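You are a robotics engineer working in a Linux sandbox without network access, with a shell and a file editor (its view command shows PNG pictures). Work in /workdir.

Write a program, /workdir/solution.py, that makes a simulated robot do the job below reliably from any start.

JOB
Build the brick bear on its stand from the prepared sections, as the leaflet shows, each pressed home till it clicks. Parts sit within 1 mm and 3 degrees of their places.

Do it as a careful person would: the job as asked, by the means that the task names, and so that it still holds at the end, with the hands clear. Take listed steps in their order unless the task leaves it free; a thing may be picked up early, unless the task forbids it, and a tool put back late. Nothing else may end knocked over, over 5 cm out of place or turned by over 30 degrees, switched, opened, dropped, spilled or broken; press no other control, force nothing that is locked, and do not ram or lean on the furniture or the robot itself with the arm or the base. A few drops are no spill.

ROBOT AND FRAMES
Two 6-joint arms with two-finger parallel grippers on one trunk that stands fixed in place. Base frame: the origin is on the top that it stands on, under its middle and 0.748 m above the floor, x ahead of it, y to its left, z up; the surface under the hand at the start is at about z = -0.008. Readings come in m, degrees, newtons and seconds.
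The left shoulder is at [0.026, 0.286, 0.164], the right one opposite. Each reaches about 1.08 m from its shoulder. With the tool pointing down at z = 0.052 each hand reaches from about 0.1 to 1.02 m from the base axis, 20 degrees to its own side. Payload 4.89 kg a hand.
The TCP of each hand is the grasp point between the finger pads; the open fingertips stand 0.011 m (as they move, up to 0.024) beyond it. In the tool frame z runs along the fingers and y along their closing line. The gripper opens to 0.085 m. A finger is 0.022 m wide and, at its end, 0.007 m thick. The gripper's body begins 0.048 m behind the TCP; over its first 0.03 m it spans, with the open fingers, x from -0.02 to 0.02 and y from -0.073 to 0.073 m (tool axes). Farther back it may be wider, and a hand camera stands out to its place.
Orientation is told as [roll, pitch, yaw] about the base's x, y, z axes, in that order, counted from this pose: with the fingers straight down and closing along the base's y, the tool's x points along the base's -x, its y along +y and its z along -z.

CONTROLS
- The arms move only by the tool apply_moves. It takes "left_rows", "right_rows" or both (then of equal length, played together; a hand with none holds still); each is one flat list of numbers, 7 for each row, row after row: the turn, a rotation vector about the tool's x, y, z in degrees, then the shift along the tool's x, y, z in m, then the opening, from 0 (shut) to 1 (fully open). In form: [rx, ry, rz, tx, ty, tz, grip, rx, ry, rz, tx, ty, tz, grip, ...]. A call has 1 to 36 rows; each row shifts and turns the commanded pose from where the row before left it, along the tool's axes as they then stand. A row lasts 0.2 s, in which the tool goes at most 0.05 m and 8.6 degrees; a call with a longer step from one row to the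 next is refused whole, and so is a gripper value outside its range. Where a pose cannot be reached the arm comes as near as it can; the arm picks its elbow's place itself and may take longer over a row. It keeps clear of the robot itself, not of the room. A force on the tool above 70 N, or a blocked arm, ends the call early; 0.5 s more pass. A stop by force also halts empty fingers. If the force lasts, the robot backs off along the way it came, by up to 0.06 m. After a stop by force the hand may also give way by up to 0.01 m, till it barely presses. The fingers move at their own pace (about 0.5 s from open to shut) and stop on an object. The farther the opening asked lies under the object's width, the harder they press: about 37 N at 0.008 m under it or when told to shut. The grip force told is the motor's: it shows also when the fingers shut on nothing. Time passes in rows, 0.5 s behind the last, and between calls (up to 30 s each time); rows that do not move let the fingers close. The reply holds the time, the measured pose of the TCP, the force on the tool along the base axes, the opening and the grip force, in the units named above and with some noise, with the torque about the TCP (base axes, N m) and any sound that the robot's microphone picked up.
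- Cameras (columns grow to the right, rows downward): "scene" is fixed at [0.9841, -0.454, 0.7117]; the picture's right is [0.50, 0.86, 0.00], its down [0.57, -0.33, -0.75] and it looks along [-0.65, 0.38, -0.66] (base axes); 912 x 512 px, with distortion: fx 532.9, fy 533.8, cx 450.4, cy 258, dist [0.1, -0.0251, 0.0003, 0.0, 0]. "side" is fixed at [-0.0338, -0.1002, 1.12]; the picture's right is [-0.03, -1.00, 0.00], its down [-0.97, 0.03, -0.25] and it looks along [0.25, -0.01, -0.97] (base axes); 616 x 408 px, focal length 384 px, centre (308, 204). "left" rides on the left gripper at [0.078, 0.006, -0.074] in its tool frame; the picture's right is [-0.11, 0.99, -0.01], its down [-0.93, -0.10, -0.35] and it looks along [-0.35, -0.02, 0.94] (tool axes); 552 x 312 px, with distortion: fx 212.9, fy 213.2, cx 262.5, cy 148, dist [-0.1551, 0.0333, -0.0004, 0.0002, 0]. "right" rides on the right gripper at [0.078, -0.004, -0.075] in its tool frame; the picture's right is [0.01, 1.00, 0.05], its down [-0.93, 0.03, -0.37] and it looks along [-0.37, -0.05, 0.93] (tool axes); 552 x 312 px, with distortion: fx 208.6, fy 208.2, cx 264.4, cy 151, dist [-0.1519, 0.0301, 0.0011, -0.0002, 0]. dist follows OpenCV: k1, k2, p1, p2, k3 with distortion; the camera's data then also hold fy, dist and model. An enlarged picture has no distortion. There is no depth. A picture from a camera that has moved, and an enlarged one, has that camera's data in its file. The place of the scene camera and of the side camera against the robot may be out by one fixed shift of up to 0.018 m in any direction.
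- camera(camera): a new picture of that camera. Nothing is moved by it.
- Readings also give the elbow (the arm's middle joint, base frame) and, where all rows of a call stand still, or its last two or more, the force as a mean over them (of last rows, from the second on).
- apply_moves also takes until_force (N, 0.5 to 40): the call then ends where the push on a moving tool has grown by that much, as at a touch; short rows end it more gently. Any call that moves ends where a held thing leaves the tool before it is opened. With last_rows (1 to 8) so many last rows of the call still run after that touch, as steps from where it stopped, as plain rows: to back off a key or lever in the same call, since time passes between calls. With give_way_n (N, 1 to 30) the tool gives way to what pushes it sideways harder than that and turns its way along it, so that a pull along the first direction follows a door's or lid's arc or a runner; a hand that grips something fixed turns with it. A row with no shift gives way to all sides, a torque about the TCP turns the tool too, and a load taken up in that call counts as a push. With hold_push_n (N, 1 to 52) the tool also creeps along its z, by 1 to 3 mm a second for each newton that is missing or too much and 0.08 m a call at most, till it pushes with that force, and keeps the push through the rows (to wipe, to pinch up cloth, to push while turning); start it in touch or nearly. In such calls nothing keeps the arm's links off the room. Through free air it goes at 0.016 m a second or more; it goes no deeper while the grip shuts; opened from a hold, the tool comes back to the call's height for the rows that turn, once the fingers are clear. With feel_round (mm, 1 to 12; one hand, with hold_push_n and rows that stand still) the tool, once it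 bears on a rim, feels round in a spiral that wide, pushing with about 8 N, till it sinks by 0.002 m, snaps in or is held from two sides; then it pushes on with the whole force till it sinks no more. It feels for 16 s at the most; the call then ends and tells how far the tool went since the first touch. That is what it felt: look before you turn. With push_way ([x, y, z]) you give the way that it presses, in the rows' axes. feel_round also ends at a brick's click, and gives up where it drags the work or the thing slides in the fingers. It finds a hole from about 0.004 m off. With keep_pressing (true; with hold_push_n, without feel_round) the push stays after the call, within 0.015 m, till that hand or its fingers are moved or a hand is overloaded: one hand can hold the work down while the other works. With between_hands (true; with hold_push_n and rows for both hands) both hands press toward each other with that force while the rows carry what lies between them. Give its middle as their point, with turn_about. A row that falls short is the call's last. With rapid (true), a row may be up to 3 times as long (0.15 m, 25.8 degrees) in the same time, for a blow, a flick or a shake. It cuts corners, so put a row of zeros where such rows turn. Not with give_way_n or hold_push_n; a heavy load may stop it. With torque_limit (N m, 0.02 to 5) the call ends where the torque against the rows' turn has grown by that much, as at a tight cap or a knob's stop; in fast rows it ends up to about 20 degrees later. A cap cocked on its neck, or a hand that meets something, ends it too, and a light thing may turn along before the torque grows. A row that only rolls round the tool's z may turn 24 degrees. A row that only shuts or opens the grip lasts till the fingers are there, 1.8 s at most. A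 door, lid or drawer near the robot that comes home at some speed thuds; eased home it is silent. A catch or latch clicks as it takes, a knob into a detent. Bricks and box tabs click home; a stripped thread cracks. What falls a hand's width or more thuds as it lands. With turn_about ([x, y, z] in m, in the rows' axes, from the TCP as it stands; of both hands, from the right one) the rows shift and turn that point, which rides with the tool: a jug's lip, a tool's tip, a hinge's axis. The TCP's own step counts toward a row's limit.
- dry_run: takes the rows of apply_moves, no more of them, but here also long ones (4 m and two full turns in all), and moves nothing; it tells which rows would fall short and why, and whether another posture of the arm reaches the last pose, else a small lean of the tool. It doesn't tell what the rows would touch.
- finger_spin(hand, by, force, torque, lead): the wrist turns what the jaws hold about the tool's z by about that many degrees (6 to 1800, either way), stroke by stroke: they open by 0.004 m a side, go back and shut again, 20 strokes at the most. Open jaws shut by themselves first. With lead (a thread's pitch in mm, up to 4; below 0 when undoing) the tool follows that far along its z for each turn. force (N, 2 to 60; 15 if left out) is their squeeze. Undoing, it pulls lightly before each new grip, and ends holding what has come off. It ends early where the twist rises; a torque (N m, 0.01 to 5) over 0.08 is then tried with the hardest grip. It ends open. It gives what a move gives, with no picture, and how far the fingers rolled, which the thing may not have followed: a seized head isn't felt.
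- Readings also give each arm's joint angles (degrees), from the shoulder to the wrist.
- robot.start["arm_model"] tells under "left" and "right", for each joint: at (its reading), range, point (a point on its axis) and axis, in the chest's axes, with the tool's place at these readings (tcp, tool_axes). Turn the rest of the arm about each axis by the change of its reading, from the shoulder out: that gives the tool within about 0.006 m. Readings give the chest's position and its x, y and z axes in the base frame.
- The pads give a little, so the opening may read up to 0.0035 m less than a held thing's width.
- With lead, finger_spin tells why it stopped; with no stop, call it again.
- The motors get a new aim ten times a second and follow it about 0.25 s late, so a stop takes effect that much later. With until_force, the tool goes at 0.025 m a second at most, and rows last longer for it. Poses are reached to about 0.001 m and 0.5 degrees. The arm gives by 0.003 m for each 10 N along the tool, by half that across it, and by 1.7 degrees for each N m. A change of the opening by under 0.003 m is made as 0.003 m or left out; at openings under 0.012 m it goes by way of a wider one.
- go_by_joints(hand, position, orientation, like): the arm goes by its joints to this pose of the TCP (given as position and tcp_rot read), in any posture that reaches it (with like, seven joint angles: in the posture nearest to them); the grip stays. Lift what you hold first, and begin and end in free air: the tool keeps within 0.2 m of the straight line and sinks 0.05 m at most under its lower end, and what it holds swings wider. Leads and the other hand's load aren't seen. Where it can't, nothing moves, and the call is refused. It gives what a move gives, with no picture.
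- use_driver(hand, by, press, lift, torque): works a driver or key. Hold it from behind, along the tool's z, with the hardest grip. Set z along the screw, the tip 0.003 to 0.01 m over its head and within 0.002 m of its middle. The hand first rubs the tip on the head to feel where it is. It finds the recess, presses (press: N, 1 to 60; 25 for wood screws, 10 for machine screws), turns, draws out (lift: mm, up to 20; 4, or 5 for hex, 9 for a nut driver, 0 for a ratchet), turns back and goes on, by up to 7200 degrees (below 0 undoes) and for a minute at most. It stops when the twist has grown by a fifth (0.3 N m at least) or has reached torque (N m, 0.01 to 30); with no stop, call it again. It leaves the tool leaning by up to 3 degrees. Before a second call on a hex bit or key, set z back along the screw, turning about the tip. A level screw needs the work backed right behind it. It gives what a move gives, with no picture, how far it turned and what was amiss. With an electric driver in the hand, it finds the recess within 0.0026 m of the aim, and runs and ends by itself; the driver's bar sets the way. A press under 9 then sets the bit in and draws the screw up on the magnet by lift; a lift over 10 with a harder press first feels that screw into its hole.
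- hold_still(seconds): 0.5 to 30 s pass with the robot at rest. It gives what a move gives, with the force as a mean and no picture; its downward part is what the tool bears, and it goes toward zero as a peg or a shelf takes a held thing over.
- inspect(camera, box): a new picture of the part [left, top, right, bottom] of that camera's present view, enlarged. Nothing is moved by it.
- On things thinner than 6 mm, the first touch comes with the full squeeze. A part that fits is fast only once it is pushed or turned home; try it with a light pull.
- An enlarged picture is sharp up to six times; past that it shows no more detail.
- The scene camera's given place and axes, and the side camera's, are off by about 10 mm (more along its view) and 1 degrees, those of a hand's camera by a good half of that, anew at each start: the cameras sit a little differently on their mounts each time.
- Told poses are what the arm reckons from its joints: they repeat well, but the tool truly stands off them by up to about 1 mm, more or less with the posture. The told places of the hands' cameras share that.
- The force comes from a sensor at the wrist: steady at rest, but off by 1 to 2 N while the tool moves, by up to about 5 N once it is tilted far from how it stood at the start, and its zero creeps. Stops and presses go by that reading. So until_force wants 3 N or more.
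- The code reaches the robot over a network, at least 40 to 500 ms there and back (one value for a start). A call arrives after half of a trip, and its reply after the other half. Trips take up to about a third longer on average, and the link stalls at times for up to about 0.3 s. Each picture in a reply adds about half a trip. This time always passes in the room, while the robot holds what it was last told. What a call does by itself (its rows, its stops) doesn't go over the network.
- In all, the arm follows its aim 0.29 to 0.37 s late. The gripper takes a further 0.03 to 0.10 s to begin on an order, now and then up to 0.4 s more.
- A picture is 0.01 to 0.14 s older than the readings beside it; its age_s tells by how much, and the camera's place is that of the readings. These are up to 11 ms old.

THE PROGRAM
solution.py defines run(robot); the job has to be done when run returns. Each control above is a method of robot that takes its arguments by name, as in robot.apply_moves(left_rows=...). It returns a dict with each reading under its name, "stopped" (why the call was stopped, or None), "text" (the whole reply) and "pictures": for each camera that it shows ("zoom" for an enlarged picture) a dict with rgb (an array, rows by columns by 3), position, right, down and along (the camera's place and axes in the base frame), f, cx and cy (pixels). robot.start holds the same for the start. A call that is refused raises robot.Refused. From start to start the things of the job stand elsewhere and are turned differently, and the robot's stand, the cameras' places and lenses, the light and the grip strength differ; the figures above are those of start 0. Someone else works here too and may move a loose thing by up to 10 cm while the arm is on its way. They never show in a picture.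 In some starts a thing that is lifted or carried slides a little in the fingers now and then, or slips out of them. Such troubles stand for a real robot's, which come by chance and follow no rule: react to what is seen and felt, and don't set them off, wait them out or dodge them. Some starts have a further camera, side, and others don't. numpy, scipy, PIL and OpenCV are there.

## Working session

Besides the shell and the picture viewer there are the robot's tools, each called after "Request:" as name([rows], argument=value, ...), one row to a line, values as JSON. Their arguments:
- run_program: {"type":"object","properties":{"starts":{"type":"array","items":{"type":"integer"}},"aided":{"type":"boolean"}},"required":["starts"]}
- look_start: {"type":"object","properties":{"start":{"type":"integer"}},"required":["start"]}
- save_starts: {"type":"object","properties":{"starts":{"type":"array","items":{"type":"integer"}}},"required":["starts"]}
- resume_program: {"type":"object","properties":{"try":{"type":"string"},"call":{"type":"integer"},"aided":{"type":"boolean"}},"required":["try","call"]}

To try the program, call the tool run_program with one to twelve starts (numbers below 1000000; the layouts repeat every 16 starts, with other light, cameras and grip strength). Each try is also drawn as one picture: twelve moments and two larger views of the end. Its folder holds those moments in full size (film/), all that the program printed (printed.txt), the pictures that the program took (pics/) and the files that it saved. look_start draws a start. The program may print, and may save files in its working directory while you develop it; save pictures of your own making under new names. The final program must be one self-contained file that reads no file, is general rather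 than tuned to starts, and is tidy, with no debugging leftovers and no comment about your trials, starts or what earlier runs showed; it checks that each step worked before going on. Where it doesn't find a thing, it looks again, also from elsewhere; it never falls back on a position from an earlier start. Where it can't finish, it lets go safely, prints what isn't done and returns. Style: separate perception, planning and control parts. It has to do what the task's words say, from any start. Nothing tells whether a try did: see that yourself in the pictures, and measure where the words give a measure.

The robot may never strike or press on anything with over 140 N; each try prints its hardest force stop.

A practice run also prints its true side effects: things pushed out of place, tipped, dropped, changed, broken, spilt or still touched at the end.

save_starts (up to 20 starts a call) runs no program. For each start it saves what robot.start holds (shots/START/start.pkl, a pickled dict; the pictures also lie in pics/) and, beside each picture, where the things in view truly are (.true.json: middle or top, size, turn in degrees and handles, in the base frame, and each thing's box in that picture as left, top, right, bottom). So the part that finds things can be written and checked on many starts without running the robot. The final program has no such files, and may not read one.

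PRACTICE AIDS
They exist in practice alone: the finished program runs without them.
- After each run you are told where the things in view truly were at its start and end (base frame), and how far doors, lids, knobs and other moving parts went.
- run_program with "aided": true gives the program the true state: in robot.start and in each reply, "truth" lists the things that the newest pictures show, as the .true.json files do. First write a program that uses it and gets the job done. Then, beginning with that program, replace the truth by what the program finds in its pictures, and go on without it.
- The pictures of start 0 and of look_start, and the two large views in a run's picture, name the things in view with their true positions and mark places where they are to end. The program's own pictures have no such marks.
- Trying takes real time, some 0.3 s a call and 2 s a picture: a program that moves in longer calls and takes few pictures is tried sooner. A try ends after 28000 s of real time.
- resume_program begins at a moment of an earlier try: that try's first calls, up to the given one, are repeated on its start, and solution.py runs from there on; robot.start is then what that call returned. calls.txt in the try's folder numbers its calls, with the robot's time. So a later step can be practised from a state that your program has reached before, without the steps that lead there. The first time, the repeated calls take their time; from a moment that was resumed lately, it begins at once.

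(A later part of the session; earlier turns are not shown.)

```bash
cd /workdir && cat src/c_fit.py src/d_find.py
```

```text
# ======================================================================================
# Perception: pictures, and the fit of a shape's edges to them
# ======================================================================================

def told_pose(picture):
    axes = np.array([picture["right"], picture["down"], picture["along"]]).T
    return frame(picture["position"], Rotation.from_matrix(axes).as_matrix())


class Lens:
    """Maps points in a camera's axes to pixels and back."""

    def __init__(self, picture):
        self.focal = np.array([picture["f"], picture.get("fy", picture["f"])])
        self.centre = np.array([picture["cx"], picture["cy"]]) - 0.5
        self.k1, self.k2 = picture.get("dist", (0, 0))[:2]
        self.size = np.array(picture["rgb"].shape[1::-1])

    def project(self, points):
        flat = points[..., :2] / np.maximum(points[..., 2:], 1e-3)
        r2 = np.minimum((flat ** 2).sum(axis=-1, keepdims=True), 4.0)
        return self.centre + self.focal * flat * (1 + self.k1 * r2 + self.k2 * r2 ** 2)

    def rays(self, pixels):
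        flat = bent = (np.asarray(pixels, float) - self.centre) / self.focal
        for _ in range(12 if self.k1 else 0):
            r2 = np.minimum((flat ** 2).sum(axis=-1, keepdims=True), 4.0)
            flat = bent / (1 + self.k1 * r2 + self.k2 * r2 ** 2)
        return np.concatenate([flat, np.ones_like(flat[..., :1])], axis=-1)

    def shows(self, pixels, margin=0.0):
        return ((pixels > margin) & (pixels < self.size - 1 - margin)).all(axis=-1)


class Mount:
    """How a camera truly sits against the place that is told for it."""

    def __init__(self):
        self.error, self.gauged = np.eye(4), False


class View:
    """A picture with its camera, and the solids (boxes, pose) that are known to stand in its way."""

    def __init__(self, picture, mount, screens=(), tool=None):
        self.lens, self.told, self.mount = Lens(picture), told_pose(picture), mount
        self.screens, self.tool = list(screens), tool
        self.rgb = np.asarray(picture["rgb"], np.float32) / 255
        red, green, blue = np.moveaxis(self.rgb ** 0.8, -1, 0)
        chroma = cv2.GaussianBlur(np.dstack([red - green, (red + green) / 2 - blue]), (0, 0), 0.8)
        self.contrast = np.dstack([cv2.GaussianBlur((red + green + blue) / 3, (0, 0), 0.7), 1.3 * chroma])

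    @property
    def pose(self):
        return self.told @ self.mount.error

    def project(self, points):
        return self.lens.project(transform(inverse(self.pose), points))

    def onto_level(self, pixels, height):
        rays = self.lens.rays(pixels) @ self.pose[:3, :3].T
        return self.pose[:3, 3] + rays * (height - self.pose[2, 3]) / np.minimum(rays[..., 2:], -1e-3)

    def hides(self, points, others=()):
        return hidden(points, self.pose[:3, 3], [*self.screens, *others])


def sample(image, pixels):
    grid = pixels.reshape(len(pixels), -1, 2).astype(np.float32)
    values = cv2.remap(image, grid, None, cv2.INTER_LINEAR, borderMode=cv2.BORDER_REPLICATE)
    return values.reshape(pixels.shape[:-1] + image.shape[2:])


class Body:
    """A shape or an assembly, with a guess of its pose and how far off that may be.

    The spread holds three lengths and three angles, along and about the given axes.
    """

    def __init__(self, shape, pose, spread, views, axes=np.eye(3), pivot=None):
        self.shape, self.members = shape, shape.members
        self.guess, self.pose, self.views, self.axes = pose, pose, views, axes
        self.spread = np.concatenate([spread[:3], np.radians(spread[3:])])
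        self.pivot = np.zeros(3) if pivot is None else pivot
        self.support, self.evidence, self.likeness = 0.0, 0.0, 0.0

    def visible_edges(self, view):
        """Points on the edges that the view shows, with their directions, in the body's axes."""
        solids = [(shape.boxes, self.pose @ place) for shape, place in self.members]
        points, tangents = [], []
        for shape, place in self.members:
            sight = unit(transform(inverse(self.pose @ place), view.pose[:3, 3]) - shape.points)
            facing = np.einsum("nsk,nk->ns", shape.sides, sight)
            nearer, farther = facing.max(axis=1), facing.min(axis=1)
            outline = shape.convex & (nearer > 0.04) & (farther < 0)
            keep = outline | ((farther > 0.08) & (shape.sharp | ~shape.convex))
            keep[keep] = ~view.hides(transform(self.pose @ place, shape.probes[keep]), solids)
            points.append(transform(place, shape.points[keep]))
            tangents.append(shape.tangents[keep] @ place[:3, :3].T)
        return np.vstack(points), np.vstack(tangents)

    def drift(self):
        shift = transform(self.pose, self.pivot) - transform(self.guess, self.pivot)
        spin = np.radians(to_rotvec(self.pose[:3, :3] @ self.guess[:3, :3].T))
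        return np.concatenate([shift @ self.axes, spin @ self.axes])

    def nudge(self, change):
        pivot = transform(self.pose, self.pivot)
        spin = from_rotvec(np.degrees(self.axes @ change[3:]))
        self.pose = frame(pivot + self.axes @ change[:3], spin) @ frame(-pivot) @ self.pose


class EdgeMatches:
    """Where a picture has its strongest step within reach of each of a body's edge points."""

    def __init__(self, body, view, edges, reach):
        self.body, self.view = body, view
        points, tangents = edges
        to_camera = inverse(view.pose) @ body.pose
        pixels = view.lens.project(transform(to_camera, points))
        along = view.lens.project(transform(to_camera, points + MM * tangents)) - pixels
        self.scale = view.lens.focal[0] / max(transform(to_camera, body.pivot)[2], 0.05)
        self.reach = max(reach * self.scale, 2.0)
        keep = view.lens.shows(pixels, 3.0) & (np.linalg.norm(along, axis=1) > 0.25 * MM * self.scale)
        self.points, pixels, along = points[keep], pixels[keep], along[keep]
        self.normals = unit(along) @ np.array([[0, 1], [-1, 0]])
        self.found, self.weights = pixels, np.zeros(len(pixels))
        if len(pixels):
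            self._search(pixels, along)

    def _search(self, pixels, along):
        pace = max(self.reach / 16, 0.5)
        count, half = int(self.reach / pace) + 1, 2
        offsets = pace * np.arange(-count - half, count + half + 1)
        spots = (pixels[:, None, None] + offsets[:, None, None] * self.normals[:, None, None]
                 + np.linspace(-1, 1, 7)[:, None] * along[:, None, None])
        profile = sample(self.view.contrast, spots).mean(axis=2)
        rise = profile[:, 4:] + profile[:, 3:-1] - profile[:, 1:-3] - profile[:, :-4]
        strength, offsets = np.linalg.norm(rise, axis=2) / 2, offsets[half + 1:-half - 1]
        before, middle, after = strength[:, :-2], strength[:, 1:-1], strength[:, 2:]
        peaks = middle * ((middle >= before) & (middle > after))
        best = np.arange(len(pixels)), np.argmax(peaks * np.exp(-0.8 * (offsets / self.reach) ** 2), axis=1)
        bend = np.minimum(before[best] + after[best] - 2 * middle[best], -1e-6)
        between = np.clip((before[best] - after[best]) / (2 * bend), -0.5, 0.5)
        self.found = pixels + (offsets[best[1]] + pace * between)[:, None] * self.normals
        self.weights = peaks[best] ** 2 / (peaks[best] ** 2 + 0.025 ** 2)

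    def misses(self):
        pixels = self.view.project(transform(self.body.pose, self.points))
        return ((self.found - pixels) * self.normals).sum(axis=1)

    def equations(self, tightness):
        """Weighted rows that tie the misses to a change of the body's pose and of the camera's mount."""
        body, camera = self.body, self.view.pose
        world = transform(body.pose, self.points)
        seen = transform(inverse(camera), world)
        pull = self.normals * self.view.lens.focal / seen[:, 2:]
        pull = np.column_stack([pull, -(pull * seen[:, :2]).sum(axis=1) / seen[:, 2]])
        push = pull @ camera[:3, :3].T
        lever = np.cross(world - transform(body.pose, body.pivot), push)
        misses = self.misses()
        limit = max(tightness * self.reach, 0.6)
        weights = np.sqrt(self.weights) / (1 + (misses / limit) ** 2) / max(0.5 * MM * self.scale, 1.0)
        return (np.hstack([push @ body.axes, lever @ body.axes]) * weights[:, None],
                -np.hstack([pull, np.cross(seen, pull)]) * weights[:, None], misses * weights)

    def agreement(self):
        return self.weights * np.exp(-(self.misses() / max(0.35 * MM * self.scale, 0.9)) ** 2)


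def solve_step(bodies, matches, mount, tightness):
    size = 6 * len(bodies) + 6
    spread = np.concatenate([body.spread for body in bodies] + [[8 * MM] * 3, np.radians([1.0] * 3)])
    error = mount.error if mount else np.eye(4)
    drift = np.concatenate([body.drift() for body in bodies] + [error[:3, 3], np.radians(to_rotvec(error[:3, :3]))])
    normal, right = np.diag(spread ** -2), -drift / spread ** 2
    for match in matches:
        of_body, of_mount, misses = match.equations(tightness)
        rows, at = np.zeros((len(misses), size)), 6 * bodies.index(match.body)
        rows[:, at:at + 6] = of_body
        rows[:, -6:] = of_mount * (match.view.mount is mount)
        normal += rows.T @ rows
        right += rows.T @ misses
    change = np.linalg.solve(normal, right).reshape(-1, 6)
    for body, own in zip(bodies, change):
        body.nudge(own)
    if mount:
        mount.error = error @ frame(change[-1, :3], from_rotvec(np.degrees(change[-1, 3:])))


def fit_edges(bodies, reach, mount=None):
    """Moves the bodies, and the mount if one is given, until their edges lie on those of their views."""
    reaches = [reach, reach]
    while reaches[-1] > 0.5 * MM:
        reaches.append(max(0.6 * reaches[-1], 0.5 * MM))
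    pairs = [(body, view) for body in bodies for view in body.views]
    for stage, reach in enumerate(reaches + reaches[-1:]):
        if stage in (0, 2):
            edges = [body.visible_edges(view) for body, view in pairs]
        matches = [EdgeMatches(body, view, seen, reach) for (body, view), seen in zip(pairs, edges)]
        for tightness in (1.0, 0.6, 0.4):
            solve_step(bodies, matches, mount, tightness)
    for body in bodies:
        agreement = np.concatenate([match.agreement() for match in matches if match.body is body])
        body.support = agreement.sum() / max(len(agreement), 20)
    return bodies[0]


def gauge_mount(mount, sightings, level):
    """Finds a camera's mount from sightings of one upright thing at several rolls of the wrist."""
    rows = np.vstack([np.hstack([np.eye(3, 2), -body.views[0].pose[:3, :3]]) for body in sightings])
    answer = np.linalg.lstsq(rows, np.concatenate([body.pose[:3, 3] - (0, 0, level) for body in sightings]))[0]
    before, mount.error = mount.error, mount.error @ frame(answer[2:])
    pose = frame((*answer[:2], level), turn("z", yaw_of(sightings[-1].pose)))
    body = Body(sightings[0].shape, pose, [5 * MM, 5 * MM, 0.1 * MM, 0.1, 0.1, 3],
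                [body.views[0] for body in sightings])
    for reach in (5 * MM, 2 * MM):
        fit_edges([body], reach, mount)
    if body.support < 0.82 * np.mean([body.support for body in sightings]):
        mount.error = before
        return None
    mount.gauged = True
    return body


def fit_in_hand(view, shape, held):
    """Where a shape sits in the fingers, in the tool's axes, given where it sat last."""
    def fit(x, z, tilt, spread):
        guess = view.tool @ frame((x * MM, 0, z * MM), turn("y", tilt)) @ held
        return fit_edges([Body(shape, guess, spread, [view], axes=view.tool[:3, :3])], 2 * MM)

    firm = fit(0, 0, 0, [0.7 * MM, 0.5 * MM, 0.3 * MM, 0.1, 0.2, 0.1])
    slid = max((fit(*start, [2 * MM, 0.5 * MM, 2 * MM, 0.3, 4, 0.3])
                for start in itertools.product((0, -3, 3), (0, 3, 6), (0, -9, 9))), key=lambda body: body.support)
    distance, angle = gap(firm.pose, slid.pose)
    has_slid = (distance > 1.2 * MM or angle > 2.5) and slid.support > firm.support + 0.12
    return inverse(view.tool) @ (slid if has_slid else firm).pose


# ======================================================================================
# Perception: finding things on the table
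# ======================================================================================

# The bricks' colours as shares of the grey table's red, green and blue, in the order of COLOURS.
TINTS = np.array([(1, 1, 1), (1.45, 1.42, 1.37), (1.15, 0.22, 0.21), (0.85, 1.22, 1.5), (0.2, 0.78, 0.32),
                  (1.35, 1.22, 0.83), (0.52, 0.3, 0.21), (0.5, 0.5, 0.5), (1.4, 1.04, 0.2), (1.3, 0.8, 0.92)])
SHADES = {1.0: 0.6, 0.65: 0.15, 0.42: 0.15, 0.27: 0.1}
GLARES = {0.0: 0.6, 0.35: 0.2, 0.6: 0.1, 0.9: 0.06, 1.3: 0.04}
WORK_AREA = np.array([(-0.08, -0.58), (0.7, 0.58)])
ON_TABLE = [4 * MM, 4 * MM, 0.5 * MM, 0.1, 0.1, 6]
UNGAUGED = [10 * MM, 10 * MM, 10 * MM, 0.7, 0.7, 6]


def colour_features(tints):
    """Two coordinates of hue and saturation, and the logarithm of the brightness."""
    red, green, blue = np.moveaxis(tints, -1, 0)
    bright = tints.max(axis=-1) + 0.1
    return (red - (green + blue) / 2) / bright, 0.866 * (green - blue) / bright, np.log(bright)


def colour_evidence(tints):
    """For each colour and pixel, how much likelier that colour is than anything at all, as a logarithm."""
    a, b, bright = colour_features(tints)

    def density(tint, hue_spread, bright_spread):
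        a0, b0, bright0 = map(float, colour_features(tint))
        hue_spread += 0.16 * float(np.hypot(a0, b0))
        distance = ((a - a0) ** 2 + (b - b0) ** 2) / hue_spread ** 2 + ((bright - bright0) / bright_spread) ** 2
        return np.exp(-np.minimum(distance, 60) / 2) / (hue_spread ** 2 * bright_spread)

    table = 0.8 * density(TINTS[0], 0.025, 0.06) + 0.2 * density(0.75 * TINTS[0], 0.035, 0.3)
    bricks = [sum(p * q * density(np.hypot(shade * tint, shade * glare), 0.04, 0.18)
                  for shade, p in SHADES.items() for glare, q in GLARES.items()) for tint in TINTS[1:]]
    anything = 0.7 * table + 0.033 * sum(bricks) + 0.02
    return np.log(np.array([anything] + bricks) / anything * 0.95 + 0.05).astype(np.float32)


class Patch:
    """A square of the table as a view shows it, laid out flat: columns run along x and rows along y."""

    def __init__(self, view, centre, half, grain):
        self.view, self.grain, self.centre, self.corner = view, grain, centre, centre - (half, half, 0)
        size = int(2 * half / grain) + 1
        points = self.point(np.dstack(np.meshgrid(range(size), range(size))))
        ahead, pixels = transform(inverse(view.pose), points)[..., 2], view.project(points)
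        self.seen = view.lens.shows(pixels) & (ahead > 0.03)
        self.seen[self.seen] = ~view.hides(points[self.seen])
        blur = 0.35 * grain * view.lens.focal[0] / max(ahead.mean(), 0.1)
        rgb = sample(cv2.GaussianBlur(view.rgb, (0, 0), blur), pixels)
        grey = self.seen & (rgb.min(axis=2) > 0.7 * rgb.max(axis=2)) & (rgb.max(axis=2) > 0.15)
        nearest = np.argsort(np.abs(np.linalg.norm(points[grey] - centre, axis=1) - min(half, 0.2)))
        table = rgb[grey][nearest[:len(nearest) // 2]]
        self.tints = rgb / np.median(table, axis=0) if len(table) else rgb

    @cached_property
    def evidence(self):
        return colour_evidence(self.tints) * self.seen

    def point(self, cells):
        return self.corner + self.grain * np.asarray(cells) @ np.eye(2, 3)

    def cell(self, points):
        """Where the line of sight through each point meets the patch."""
        eye = self.view.pose[:3, 3]
        flat = eye + (points - eye) * (self.corner[2] - eye[2]) / np.minimum(points[..., 2:] - eye[2], -0.03)
        return (flat - self.corner)[..., :2] / self.grain

    def drawing(self, shape, pose):
        """The colour that each cell would show if the shape stood at the pose."""
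        towards = transform(inverse(pose), self.view.pose[:3, 3]) - shape.faces.mean(axis=1)
        facing = np.flatnonzero((towards * shape.face_normals).sum(axis=1) > 0)
        facing = facing[np.lexsort([-np.linalg.norm(towards[facing], axis=1),
                                    np.round(shape.faces[facing].mean(axis=1) @ pose[2, :3], 4)])]
        outlines = np.round(16 * self.cell(transform(pose, shape.faces[facing]))).astype(np.int32)
        drawing = np.zeros(2 * np.array(self.seen.shape), np.uint8)
        for outline, colour in zip(outlines, shape.face_colours[facing].tolist()):
            cv2.fillConvexPoly(drawing, outline, colour, shift=3)
        return drawing[::2, ::2]

    def likeness(self, shape, pose):
        """The evidence of the colours for a shape at a pose, in all and for each cell; none if little of it shows."""
        drawing = self.drawing(shape, pose)
        cells = np.count_nonzero(drawing)
        if np.count_nonzero(drawing[self.seen]) <= 0.45 * cells:
            return 0.0, 0.0
        total = np.take_along_axis(self.evidence, drawing[None], axis=0).sum()
        return total, total / cells

    def centred(self, shape, pose):
        """The pose, shifted level until the shape's middle shows at the patch's centre."""
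        eye, middle = self.view.pose[:3, 3], transform(pose, shape.middle)
        return shifted(pose, eye + (self.centre - eye) * (middle[2] - eye[2]) / (self.centre[2] - eye[2]) - middle)

    def slide(self, shape, pose):
        """Shifts a shape to where its colours agree best, while it still covers the patch's centre."""
        drawing = self.drawing(shape, pose)
        left, top, width, height = cv2.boundingRect(drawing)
        if not width:
            return 0.0, pose
        drawing = np.pad(drawing[top:top + height, left:left + width], 3)
        size = np.array(drawing.shape[::-1])
        low = len(self.seen) // 2 - size + 1
        crop = np.column_stack([np.eye(2), -low])
        scores = sum(cv2.matchTemplate(cv2.warpAffine(self.evidence[colour], crop, (2 * size - 1).tolist()),
                                       np.float32(drawing == colour), cv2.TM_CCORR)
                     for colour in np.unique(drawing)[1:])
        _, best, _, place = cv2.minMaxLoc(scores, cv2.dilate(drawing[::-1, ::-1], np.ones((7, 7))))
        shift = self.point(low + place + 3) - self.point((left, top))
        depths = self.view.pose[2, 3] - np.array([transform(pose, shape.middle)[2], self.centre[2]])
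        return best, shifted(pose, shift * depths[0] / depths[1])


def resting_poses(shape, level, any_face=False):
    """The ways in which a shape can lie on the table, in steps of its turn."""
    for footing in shape.footings if any_face else [DOWN]:
        height = level + (shape.corners @ footing).max()
        for yaw in range(0, 360 // (shape.symmetry if abs(footing[2]) > 0.999 else 1), 10):
            yield frame((0, 0, height), turn("z", yaw) @ tipping(footing))


def patch_for(view, spot, shapes):
    return Patch(view, spot, max(np.linalg.norm(shape.high - shape.low) for shape in shapes) / 2 + 0.05, 1.5 * MM)


def fit_on_table(patch, shape, pose):
    """Fits a shape by its edges, and turns it the way round that agrees best with its colours."""
    spread = ON_TABLE if patch.view.mount.gauged else UNGAUGED
    body = fit_edges([Body(shape, pose, spread, [patch.view])], 4 * MM)
    angle = max((0, *MISTAKABLE.get(shape, ())), key=lambda angle: patch.likeness(shape, turned(body.pose, angle))[0])
    if angle and tilt_of(pose) < 20:
        body = fit_edges([Body(shape, turned(body.pose, angle), spread, [patch.view])], MM)
    body.evidence, body.likeness = patch.likeness(shape, body.pose)
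    return body


def likeliest(bodies):
    return max(bodies, key=lambda body: body.evidence * body.support ** 2, default=None)


def identify(view, spot, shapes, any_face=False):
    """Which of the shapes shows at a spot of the table, as a fitted body, or None."""
    patch, bodies = patch_for(view, spot, shapes), []
    for shape in shapes:
        guesses = sorted((patch.slide(shape, patch.centred(shape, pose))
                          for pose in resting_poses(shape, spot[2], any_face)), key=lambda guess: -guess[0])
        tried = []
        for score, pose in guesses:
            if len(tried) == 3 + 5 * any_face or score <= 0.75 * guesses[0][0]:
                break
            if all(gap(other, pose)[1] > 14 for other in tried):
                tried.append(patch.slide(shape, pose)[1])
        bodies += [fit_on_table(patch, shape, pose) for pose in tried if patch.likeness(shape, pose)[1] > 0.2]
    return likeliest(body for body in bodies
                     if body.support > 0.5 and body.likeness > 0.3 and body.support + 0.1 * body.likeness > 0.72)


def confirm(view, spot, shape, pose):
    """A shape that stands close to a known pose, fitted by its edges where its colours don't stand out, or None."""
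    patch = patch_for(view, spot, [shape])
    bodies = [fit_on_table(patch, shape, shifted(pose, (x * MM, y * MM, 0)))
              for x, y in ((0, 0), (5, 0), (-5, 0), (0, 5), (0, -5))]
    body = max(bodies, key=lambda body: body.support)
    return body if body.support > (0.5 if body.likeness > 0.5 else 0.65) else None


def eye_darkness(view, pose):
    """How bright the places of a head's eyes show against the face between and beside them."""
    spots = np.array([(x * PITCH, -3 * PITCH, 4.5 * COURSE) for x in np.arange(-2.5, 3)])
    bright = sample(view.rgb, view.project(transform(pose, spots))).sum(axis=1)
    return np.mean([bright[eye] / min(bright[eye - 1], bright[eye + 1]) for eye in (1, 4)])


def head_by_its_eyes(view, pose):
    """The head's pose or its half turn, as its eyes tell; None if the view shows neither its front nor its back."""
    behind = transform(inverse(pose), view.pose[:3, 3])[1]
    if abs(behind) < 0.06:
        return None
    facing = turned(pose, 180) if behind > 0 else pose
    return facing if eye_darkness(view, facing) < 0.7 else turned(facing, 180)


def strange_spots(view, level, solids):
    """Spots of the table, the largest first, where the view shows colour that no known solid explains."""
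    patch = Patch(view, np.append(WORK_AREA.mean(axis=0), level), np.ptp(WORK_AREA, axis=0).max() / 2, 2.5 * MM)
    a, b, bright = colour_features(cv2.GaussianBlur(patch.tints, (0, 0), 1.0))
    mask = (np.hypot(a, b) > 0.12) & (bright > -1.2) & patch.seen
    mask[mask] = ~view.hides(patch.point(np.argwhere(mask)[:, ::-1]), solids)
    count, labels, stats, _ = cv2.connectedComponentsWithStats(np.uint8(mask))
    depth, areas = cv2.distanceTransform(np.uint8(mask), cv2.DIST_L2, 3), stats[:, 4] * patch.grain ** 2
    spots = []
    for label in sorted(range(1, count), key=lambda label: -areas[label]):
        if (9 * MM) ** 2 < areas[label] < 0.2 ** 2:
            _, thickness, _, cell = cv2.minMaxLoc(depth, np.uint8(labels == label))
            spot = patch.point(cell)
            if thickness > 1.2 and (WORK_AREA[0] < spot[:2]).all() and (spot[:2] < WORK_AREA[1]).all():
                spots.append(spot)
    return spots


def find_leaflet_foot(view, level):
    """The ends of the nearest long printed line that runs across in front of the robot, or None."""
    patch = Patch(view, np.array([0.8, 0, level]), 0.45, 2 * MM)
    grey = cv2.blur(np.log(patch.tints.mean(axis=2) + 0.05), (1, 5))
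    dark = cv2.morphologyEx(grey, cv2.MORPH_BLACKHAT, np.ones((1, 7)))
    dark *= cv2.erode(np.uint8(patch.seen), np.ones((9, 9)))
    marks = np.argwhere((dark > 0.06) & (dark == cv2.dilate(dark, np.ones((1, 5)))))
    points, lines = patch.point(marks[:, ::-1]), []
    for yaw in np.arange(-25, 25, 0.5):
        ahead, across, _ = (points @ turn("z", yaw)).T
        counts = np.convolve(np.histogram(ahead, 600, (0, 600 * patch.grain))[0], np.ones(3), "same")
        for index in np.flatnonzero(counts * patch.grain > 0.24):
            distance = (index + 0.5) * patch.grain
            along = np.sort(across[np.abs(ahead - distance) < 1.5 * patch.grain])
            runs = np.split(along, np.flatnonzero(np.diff(along) > 8 * MM) + 1)
            along = np.concatenate([[]] + [run for run in runs if len(run) > 10])
            if len(along) * patch.grain > 0.22:
                ends = np.array([(distance, along[0], level), (distance, along[-1], level)]) @ turn("z", yaw).T
                lines.append((ends[:, 0].mean() - 0.1 * len(along) * patch.grain, ends))
    return min(lines, key=lambda line: line[0])[1] if lines else None
```

```bash
cd /workdir && cat src/f_plan.py; cat dev/trace.py
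```

```text
# ======================================================================================
# Planning: what stands where, grasps and routes
# ======================================================================================

HOVER = 0.06
LEANS = (0, 18, -18, 35, -35, 55)  # about the closing line; the camera allows less on its side

# Grasps from above: the turn of the closing line from the shape's y, the middle, the fingertips' height, the width.
SEAT_GRASPS = {BOOT: (0, 0, -8, 3, 48), LEG: (0, 0, 0, 3.5, 32), HIP: (0, 0, 0, 3, 48), CHEST: (0, 0, 0, 3, 48),
               SCARF: (90, 0, 0, 3.2, 48), ARM: (0, -2.5, 0, 3.2, 16), HEAD: (0, 0, 0, 28.8, 48),
               EAR: (0, -3, 0, 3.5, 16), HAT: (0, 0, 0, 3, 32)}
# Where shut fingers press on the sections that overhang their studs; the others are pressed on their middle.
OVERHANGS = {ARM: (-13 * MM, 0, 2 * COURSE), EAR: (-5 * MM, 0, 3 * COURSE)}


@dataclass(eq=False)
class Thing:
    """A shape at a pose."""
    shape: object
    pose: np.ndarray

    @property
    def upright(self):
        return tilt_of(self.pose) < 20

    @property
    def corners(self):
        return transform(self.pose, self.shape.corners)

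    @property
    def middle(self):
        return transform(self.pose, self.shape.middle)

    def like_poses(self):
        pace = 360 // self.shape.symmetry if tilt_of(self.pose) < 2 else 360
        return [turned(self.pose, angle) for angle in range(0, 360, pace)]


def settled(thing, level):
    """A thing as it lies once it has tipped onto its nearest footing."""
    footings = thing.shape.footings @ thing.pose[:3, :3].T
    tip = frame(thing.middle, tipping(footings[np.argmin(footings[:, 2])])) @ frame(-thing.middle)
    lying = Thing(thing.shape, tip @ thing.pose)
    return Thing(thing.shape, raised(lying.pose, level - lying.corners[:, 2].min()))


class Leaflet:
    """The sheet that leans back from its foot line, with its prop, as a flight of boxes."""

    def __init__(self, width):
        half, heights = width / 2 + 0.02, np.linspace(0, 0.67 * width, 21)
        self.boxes = np.array([[(0.6 * low - 0.006, -half, 0), (0.5 * width, half, high + 0.01)]
                               for low, high in zip(heights, heights[1:])])


class Scene:
    """What is known of the table and of the things on it."""

    def __init__(self):
        self.level, self.parts, self.bear, self.leaflet, self.rough = 0.0, [], None, None, []

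    def things(self):
        return [thing for thing in (*self.parts, self.bear, self.leaflet) if thing]

    def solids(self, margin=0.0, without=()):
        return [(grown(POST, margin), np.eye(4))] + [(grown(thing.shape.boxes, margin), thing.pose)
                                                     for thing in self.things() if thing not in without]

    def loose(self, shape):
        return [part for part in self.parts if part.shape is shape]

    def relevel(self, level):
        for thing in self.things():
            thing.pose = raised(thing.pose, level - self.level)
        self.level = level

    def before_step(self, index):
        """The scene as it will be when the steps before the given one are done."""
        later = Scene()
        later.level, later.leaflet, later.bear = self.level, self.leaflet, Thing(bear_after(index), self.bear.pose)
        later.parts = [part for part in self.parts if any(step.shape is part.shape for step in STEPS[index:])]
        return later

    def standing(self, view, pose):
        """An upright pose, moved along the line of sight until it stands on the table."""
        eye = view.pose[:3, 3]
        sight = pose[:3, 3] - eye
        return frame(eye + sight * (self.level - eye[2]) / sight[2], turn("z", yaw_of(pose)))

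    def sighted(self, shape, pose, view):
        if view.mount.gauged or tilt_of(pose) > 20:
            return Thing(shape, pose)
        thing = Thing(shape, self.standing(view, pose))
        self.rough.append((thing, view, inverse(view.pose) @ pose))
        return thing

    def note(self, body):
        thing = self.sighted(body.shape, body.pose, body.views[0])
        if isinstance(body.shape, Assembly):
            self.bear = thing
        else:
            self.parts = [part for part in self.parts if np.linalg.norm(part.middle - thing.middle)
                          > (0.04 if part.shape is thing.shape else 0.015)] + [thing]
        return thing

    def note_leaflet(self, view, ends):
        x, y, _ = ends[1] - ends[0]
        pose = frame(ends.mean(axis=0), turn("z", np.degrees(np.arctan2(-x, y))))
        self.leaflet = self.sighted(Leaflet(np.hypot(x, y)), pose, view)

    def regauge(self):
        """Corrects what was seen before the table's level and the camera's mount were known."""
        for thing, view, seen in self.rough:
            thing.pose = self.standing(view, view.pose @ seen)
        self.rough = [(thing, view, seen) for thing, view, seen in self.rough if not view.mount.gauged]

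    def touches(self, balls, margin, without=()):
        for boxes, pose in self.solids(without=without):
            points, reach = transform(inverse(pose), balls[:, :3]), balls[:, 3] + margin
            near = box_distance(points, boxes.min(axis=(0, 1)), boxes.max(axis=(0, 1))) <= reach
            if (box_distance(points[near, None], boxes[:, 0], boxes[:, 1]) <= reach[near, None]).any():
                return True
        return (balls[:, 2] - balls[:, 3]).min() < self.level + 0.5 * MM

    def free_spots(self):
        """Spots of the table between the two arms, the roomiest first."""
        spots = np.array(list(itertools.product(np.arange(0.2, 0.5, 0.02), np.arange(-0.26, 0.27, 0.02), [self.level])))
        room = np.full(len(spots), 1.0)
        for thing in self.things():
            boxes = thing.shape.boxes
            distance = box_distance(transform(inverse(thing.pose), spots), boxes.min(axis=(0, 1)), boxes.max(axis=(0, 1)))
            room = np.minimum(room, distance / (0.07 if thing in self.parts else 0.11))
        order = np.argsort(np.linalg.norm(spots[:, :2] - spots[:, :2].mean(axis=0), axis=1) - room)
        return spots[order[room[order] > 0.5]]


@dataclass(eq=False)
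class Grasp:
    """The tool's pose in the axes of the shape that it takes, the width between the pads, and how poor the hold is."""
    tool: np.ndarray
    width: float
    cost: float = 0.0


def grasps_from_above(angle, x, y, tips, width):
    return [Grasp(raised(tool_down(np.array([x, y, tips]) * MM, angle + flip), tip_reach(width * MM)), width * MM)
            for flip in (0, 180)]


def pinch(shape, tips):
    """The grasp with the fingertips at a pose in a shape's axes, or None if the pads would not bear on it squarely."""
    points = transform(inverse(tips), shape.skin)
    points = points[(np.abs(points[:, 0]) < FINGER_WIDTH / 2) & (-36 * MM < points[:, 2]) & (points[:, 2] < 0)]
    if not len(points):
        return None
    low, high = points[:, 1].min(), points[:, 1].max()
    one, other = (points[np.abs(points[:, 1] - side) < 0.5 * MM][:, ::2] for side in (low, high))
    shared = np.minimum(one.max(axis=0), other.max(axis=0)) - np.maximum(one.min(axis=0), other.min(axis=0))
    if shared.min() < 3 * MM or shared.max() < 8 * MM or high - low > FULL_OPENING - 4 * MM:
        return None
    return Grasp(tips @ frame((0, (low + high) / 2, -tip_reach(high - low))), high - low)


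def setting_lean(shape, held):
    """The tool's lean that sets a held shape down flat and as near to upright as can be, and what is left wanting."""
    def want(lean):
        down = (turn("y", lean) @ held[:3, :3])[2]
        return (angle_between(shape.footings, DOWN) + 6 * angle_between(shape.footings, down)).min()

    lean = min(range(min(LEANS), max(LEANS) + 1), key=want)
    return lean, want(lean)


def moving_grasps(part):
    """All grasps by which a part can be moved; those from which it can be tipped toward upright cost least."""
    low, high = part.corners[:, 2].min(), part.corners[:, 2].max()
    axes, grasps = list(part.pose[:3, :3].T), []
    if abs(part.pose[2, :2]).min() > 0.3:
        axes.append(unit(np.cross(part.pose[:3, 2], DOWN)))
    for closing, lean in itertools.product([side * axis for axis in axes for side in (1, -1)], LEANS):
        if abs(closing[2]) > 0.6:
            continue
        across = unit(np.cross(closing, DOWN))
        rotation = np.column_stack([across, closing, np.cross(across, closing)]) @ turn("y", lean)
        want = setting_lean(part.shape, frame(rotation=rotation.T) @ part.pose)[1]
        lift = FINGER_WIDTH / 2 * abs(rotation[2, 0])
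        for aside, height in itertools.product((0, 10, -10, 20, -20), (max(low + 3 * MM, high - 0.024), high - 0.012)):
            position = np.append((part.middle + aside * MM * across)[:2], max(height, low + 3 * MM) + lift)
            if grasp := pinch(part.shape, inverse(part.pose) @ frame(position, rotation)):
                grasp.cost = 0.03 * want + abs(closing[2]) + 0.015 * abs(aside) + 15 * (height - high)
                grasps.append(grasp)
    return grasps


class Planner:
    """Finds ways for one hand that keep clear of the scene; the robot's dry run has the last word on reach."""

    def __init__(self, hand, scene):
        self.hand, self.linkage, self.scene = hand, hand.linkage, scene

    def clear(self, poses, margin, opening=None, without=()):
        hand = self.hand
        points = hand_points(round(max(hand.opening, hand.width) if opening is None else opening, 3))
        if hand.load:
            points = np.vstack([points, transform(hand.load.pose, hand.load.shape.points[::3])])
        links = [self.linkage.balls(pose) for pose in poses]
        if any(balls is None for balls in links):
            return False
        balls = np.vstack(links + [transform(pose, points) @ np.eye(3, 4) for pose in poses])
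        return not self.scene.touches(balls, margin, without)

    def ladder(self, pose):
        """A pose and those straight above it, as far up as the way is free."""
        rungs = [pose]
        for height in (0.04, 0.1, 0.17, 0.25, 0.34):
            if pose[2, 3] + height > 0.5 or not self.clear(self.linkage.way(rungs[-1], raised(pose, height), 0.02), MM):
                break
            rungs.append(raised(pose, height))
        return rungs

    def route(self, goal, then=()):
        """Poses up, across and down to a goal from which the further poses are in reach too, or None."""
        start, way = self.hand.aim, self.linkage.way
        if any(self.linkage.joints(pose) is None for pose in (goal, *then)) or not self.clear([goal], 2 * MM):
            return None
        swings = (True,) if self.linkage.cuts_base(start, goal) else (False, True)
        crossings = sorted(itertools.product(self.ladder(start), self.ladder(goal), swings),
                           key=lambda crossing: crossing[0][2, 3] ** 2 + crossing[1][2, 3] ** 2)
        refused = []
        for margin, (up, over, swing) in itertools.product((18 * MM, 6 * MM), crossings):
            if (over[2, 3], swing) not in refused and self.clear(way(up, over, 0.02, swing=swing), margin):
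                poses = way(start, up) + way(up, over, swing=swing) + way(over, goal)
                if self.hand.reaches(poses, list(then)):
                    return poses
                refused.append((over[2, 3], swing))
                if len(refused) == 5:
                    break
        return None

    def sees(self, pose, part):
        eye, corners = (pose @ self.hand.bracket)[:3, 3], part.corners
        return hidden(corners, eye, self.scene.solids(without=[part])).mean() < 0.25

    def viewpoint(self, point, height, rolls):
        """A route to a pose from which the camera sees a point, at the first of the rolls that will do."""
        hand, (radius, bearing, _) = self.hand, self.linkage.polar(point)
        for back, extra, roll in itertools.product((0, -0.06, 0.04), (0, 0.04, 0.1), rolls):
            position = self.linkage.around_base(np.clip(radius, 0.32, 0.78), bearing, height + extra)
            pose = self.linkage.pose(position, wrap(roll)) @ frame((back, 0, 0))
            pixel = hand.lens.project(transform(inverse(pose @ hand.bracket), point))
            if hand.lens.shows(pixel, 0.15 * hand.lens.size) and (route := self.route(pose)):
                return route
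        return None

    def opening_for(self, tool, width):
        """How far the fingers can be open on their way down to a grasp, or None if they have no room."""
        way = [raised(tool, height) for height in (0, 0.007, 0.015, 0.03, 0.045, HOVER)]
        openings = [min(width + slack, FULL_OPENING) for slack in (14 * MM, 7 * MM, 4 * MM)]
        return next((opening for opening in openings if self.clear(way, 1.2 * MM, opening)), None)

    def pick(self, parts, grasps):
        """A part and the tool's pose for the best of the grasps on it that the hand can get to, or None."""
        options = [(part, grasp, pose @ grasp.tool) for part in parts for grasp in grasps for pose in part.like_poses()]
        options.sort(key=lambda option: option[1].cost + self.linkage.strain(option[2]))
        barred = []
        for part, grasp, tool in options:
            above = raised(tool, HOVER)
            if (not any(other is part and gap(pose, tool)[1] < 1 for other, pose in barred)
                    and self.opening_for(tool, grasp.width) and self.sees(above, part)):
                if self.route(above, [tool]):
                    return part, tool
                barred.append((part, tool))
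        return None

    def seat_poses(self, step, held):
        """The tool's poses to look at a section's seat, above the bear's top, and with the section home."""
        bear = self.scene.bear
        home = bear.pose @ step.place @ inverse(held)
        above = raised(home, bear.shape.high[2] - step.place[2, 3] + 0.02)
        return above @ frame((-0.05, 0, 0)), above, home

    def seat_grasps(self, step):
        """The grasps with which this hand could seat a section."""
        grasps = []
        for grasp in grasps_from_above(*SEAT_GRASPS[step.shape]):
            look, above, home = self.seat_poses(step, inverse(grasp.tool))
            if (self.clear([above, home], 3 * MM, grasp.width + 8 * MM, [self.scene.bear, *self.scene.loose(step.shape)])
                    and abs(self.linkage.roll(home)) < ROLL_LIMIT - 8 and self.route(look, [raised(above, 0.02), home])):
                grasps.append(grasp)
        return grasps

    def put_down(self, avoid):
        """The tool's pose that stands its load on a free spot, as upright as can be, or None."""
        load = self.hand.load
        lean = setting_lean(load.shape, load.pose)[0]
        spots = [spot for spot in self.scene.free_spots()
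                 if all(np.linalg.norm((spot - other)[:2]) > 0.06 for other in avoid)]
        facings = sorted((90, -90), key=lambda facing: abs(wrap(facing - yaw_of(self.hand.aim)))) + [180, 0]
        for spot, facing in itertools.product(spots[:30], facings):
            tool = turned(tool_down(spot, facing), lean, "y")
            part = Thing(load.shape, tool @ load.pose)
            tool = shifted(tool, spot - (*part.middle[:2], part.corners[:, 2].min()))
            way = [raised(tool, height) for height in np.linspace(4 * MM, HOVER, 5)]
            if self.clear(way, 6 * MM, min(self.hand.width + 14 * MM, FULL_OPENING)) and self.route(way[-1], way[:1]):
                return tool
        return None

# ---- development tracing (not part of the final program)
import builtins,pickle,time,traceback
np.set_printoptions(precision=2,suppress=True,linewidth=200)
_S=[]; _T=[0.0]; _B=[]; _REC=[]
def log(*a): builtins.print(' '.join(' '.join(str(x) for x in ('%.0f'%_T[0],)+a).split()),file=open('log.txt','a'))
def print(*a):
    log('##',*a)
    if 'is home' not in a[0] and a[0] not in _S: _S.append(a[0]); builtins.print(a[0][:90])
def pv(T): return np.concatenate([T[:3,3]*1000,to_rotvec(T[:3,:3])])
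def pw(T): return np.round(T[:3,3]*1000,1).tolist(),round(float(yaw_of(T)),1),round(float(tilt_of(T)),1)
def hook(owner,name,after=None,before=None):
    f=owner[name] if isinstance(owner,dict) else getattr(owner,name)
    def g(*a,**k):
        if before: before(*a,**k)
        r=f(*a,**k)
        if after: after(r,*a,**k)
        return r
    owner.__setitem__(name,g) if isinstance(owner,dict) else setattr(owner,name,g)
G=globals()
def _send(r,h,poses,**k):
    _T[0]=h.reading['time']
    if r or h.reading.get('heard'): log('  !',h.side,r and (r[11:17]+r.split(':')[1][:26]),h.reading.get('heard'),h.force,pw(h.pose)[0] if r else '')
hook(Hand,'send',_send)
def _view(r,v,picture,*a,**k): v.picture=picture
hook(View,'__init__',_view)
def _id(r,view,spot,shapes,any_face=False):
    log(' id',len(_REC),np.round(spot*1000).tolist(),len(shapes),any_face,r and (r.shape.name,pw(r.pose),'%.2f %.2f'%(r.support,r.likeness)))
    _REC.append(dict(kind='id',picture=view.picture,error=view.mount.error,gauged=view.mount.gauged,screens=view.screens,spot=spot,shapes=[s.name for s in shapes],any_face=any_face,result=r and (r.shape.name,r.pose,r.support,r.likeness),done=_B[0].crew.done))
hook(G,'identify',_id)
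def _ih(r,view,shape,held):
    log(' inhand',len(_REC),pv(inverse(held)@r))
    _REC.append(dict(kind='hand',picture=view.picture,error=view.mount.error,gauged=True,screens=view.screens,tool=view.tool,shape=shape.name,held=held,result=r))
hook(G,'fit_in_hand',_ih)
hook(G,'gauge_mount',lambda r,m,s,l: log('GAUGE',pv(m.error),'level %.4f'%l,np.array([b.support for b in s]),r and (r.shape.name,round(r.support,2),pw(r.pose))))
hook(G,'find_leaflet_foot',lambda r,*a: log('leaflet',r is not None and np.round(r,3).tolist()))
hook(Crew,'scan',before=lambda c,cam,**k: log('SCAN',getattr(cam,'side',None) and (cam.side,pw(cam.pose))))
hook(Crew,'park',before=lambda c,h: h.parked or log('park',h.side))
hook(Builder,'__init__',lambda r,b,robot: _B.append(b))
hook(Builder,'pick_up',before=lambda b,h,g,p,t: log('PICK',h.side,p.shape.name,pw(p.pose),'roll %.0f lean %.0f'%(h.linkage.roll(t),180-tilt_of(t)),len(g)))
hook(Builder,'put_down',lambda r,b,h: log('PUT',h.side,pw(b.scene.parts[-1].pose)))
hook(Builder,'will_be_awkward',lambda r,b,p: log('part',p.shape.name,pw(p.pose),'AWKWARD'*r))
hook(Builder,'tamp',lambda r,b,h,s: log('TAMPED',r,h.microphone.clicks),before=lambda *a: log('TAMP'))
hook(Builder,'view_section',lambda r,*a: log('SECTION',r and (r[0].support,r[1])))
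hook(Builder,'insert',lambda r,*a: log('INSERTED',r))
def _snap(b,step):
    log('STEP',step.name); sc=b.scene
    pickle.dump(dict(t=_T[0],done=b.crew.done,level=sc.level,parts=[(p.shape.name,p.pose) for p in sc.parts],bear=sc.bear.pose,leaflet=sc.leaflet and (sc.leaflet.shape.boxes,sc.leaflet.pose),
        hands=[{k:getattr(h,k) for k in('aim','opening','parked','level')}|dict(error=h.mount.error) for h in b.crew.hands],arm_model=b.robot.start['arm_model']),open('snap_%02d_%d.pkl'%(b.crew.done,_T[0]),'wb'))
hook(Builder,'build',before=_snap)
def _fe(r,bodies,reach,mount=None):
    if isinstance(r.shape,Assembly) and r.pivot.any(): log(' bear',pv(inverse(r.guess)@r.pose),'%.2f'%r.support)
hook(G,'fit_edges',_fe)
import sys
def _go(r,t,aim):
    R=_B[0].scene.bear.pose[:3,:3]
    log('   ',sys._getframe(2).f_code.co_name,t.offset@R*1000,to_rotvec(t.hand.pose[:3,:3]@t.target[:3,:3].T)@R,t.force@R)
hook(Touch,'go',_go)
class _Robot:
    def __init__(s,r): s.r=r
    def __getattr__(s,k): return getattr(s.r,k)
    def dry_run(s,**k):
        r=s.r.dry_run(**k)
        if 'every row is in reach' not in r['text']: log('  dry',list(k)[0][0],len(list(k.values())[0])//7,r['text'].split('(',1)[-1][:52])
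        return r
_run=run
def run(robot):
    try: _run(_Robot(robot))
    except SystemExit: pass
    except Exception: log(traceback.format_exc()); builtins.print(traceback.format_exc()[-600:])
    for d in _REC: d['picture']=dict(d['picture'],rgb=cv2.imencode('.png',np.asarray(d['picture']['rgb'],np.uint8))[1])
    pickle.dump(_REC,open('rec.pkl','wb')); log('cpu',time.process_time())
```

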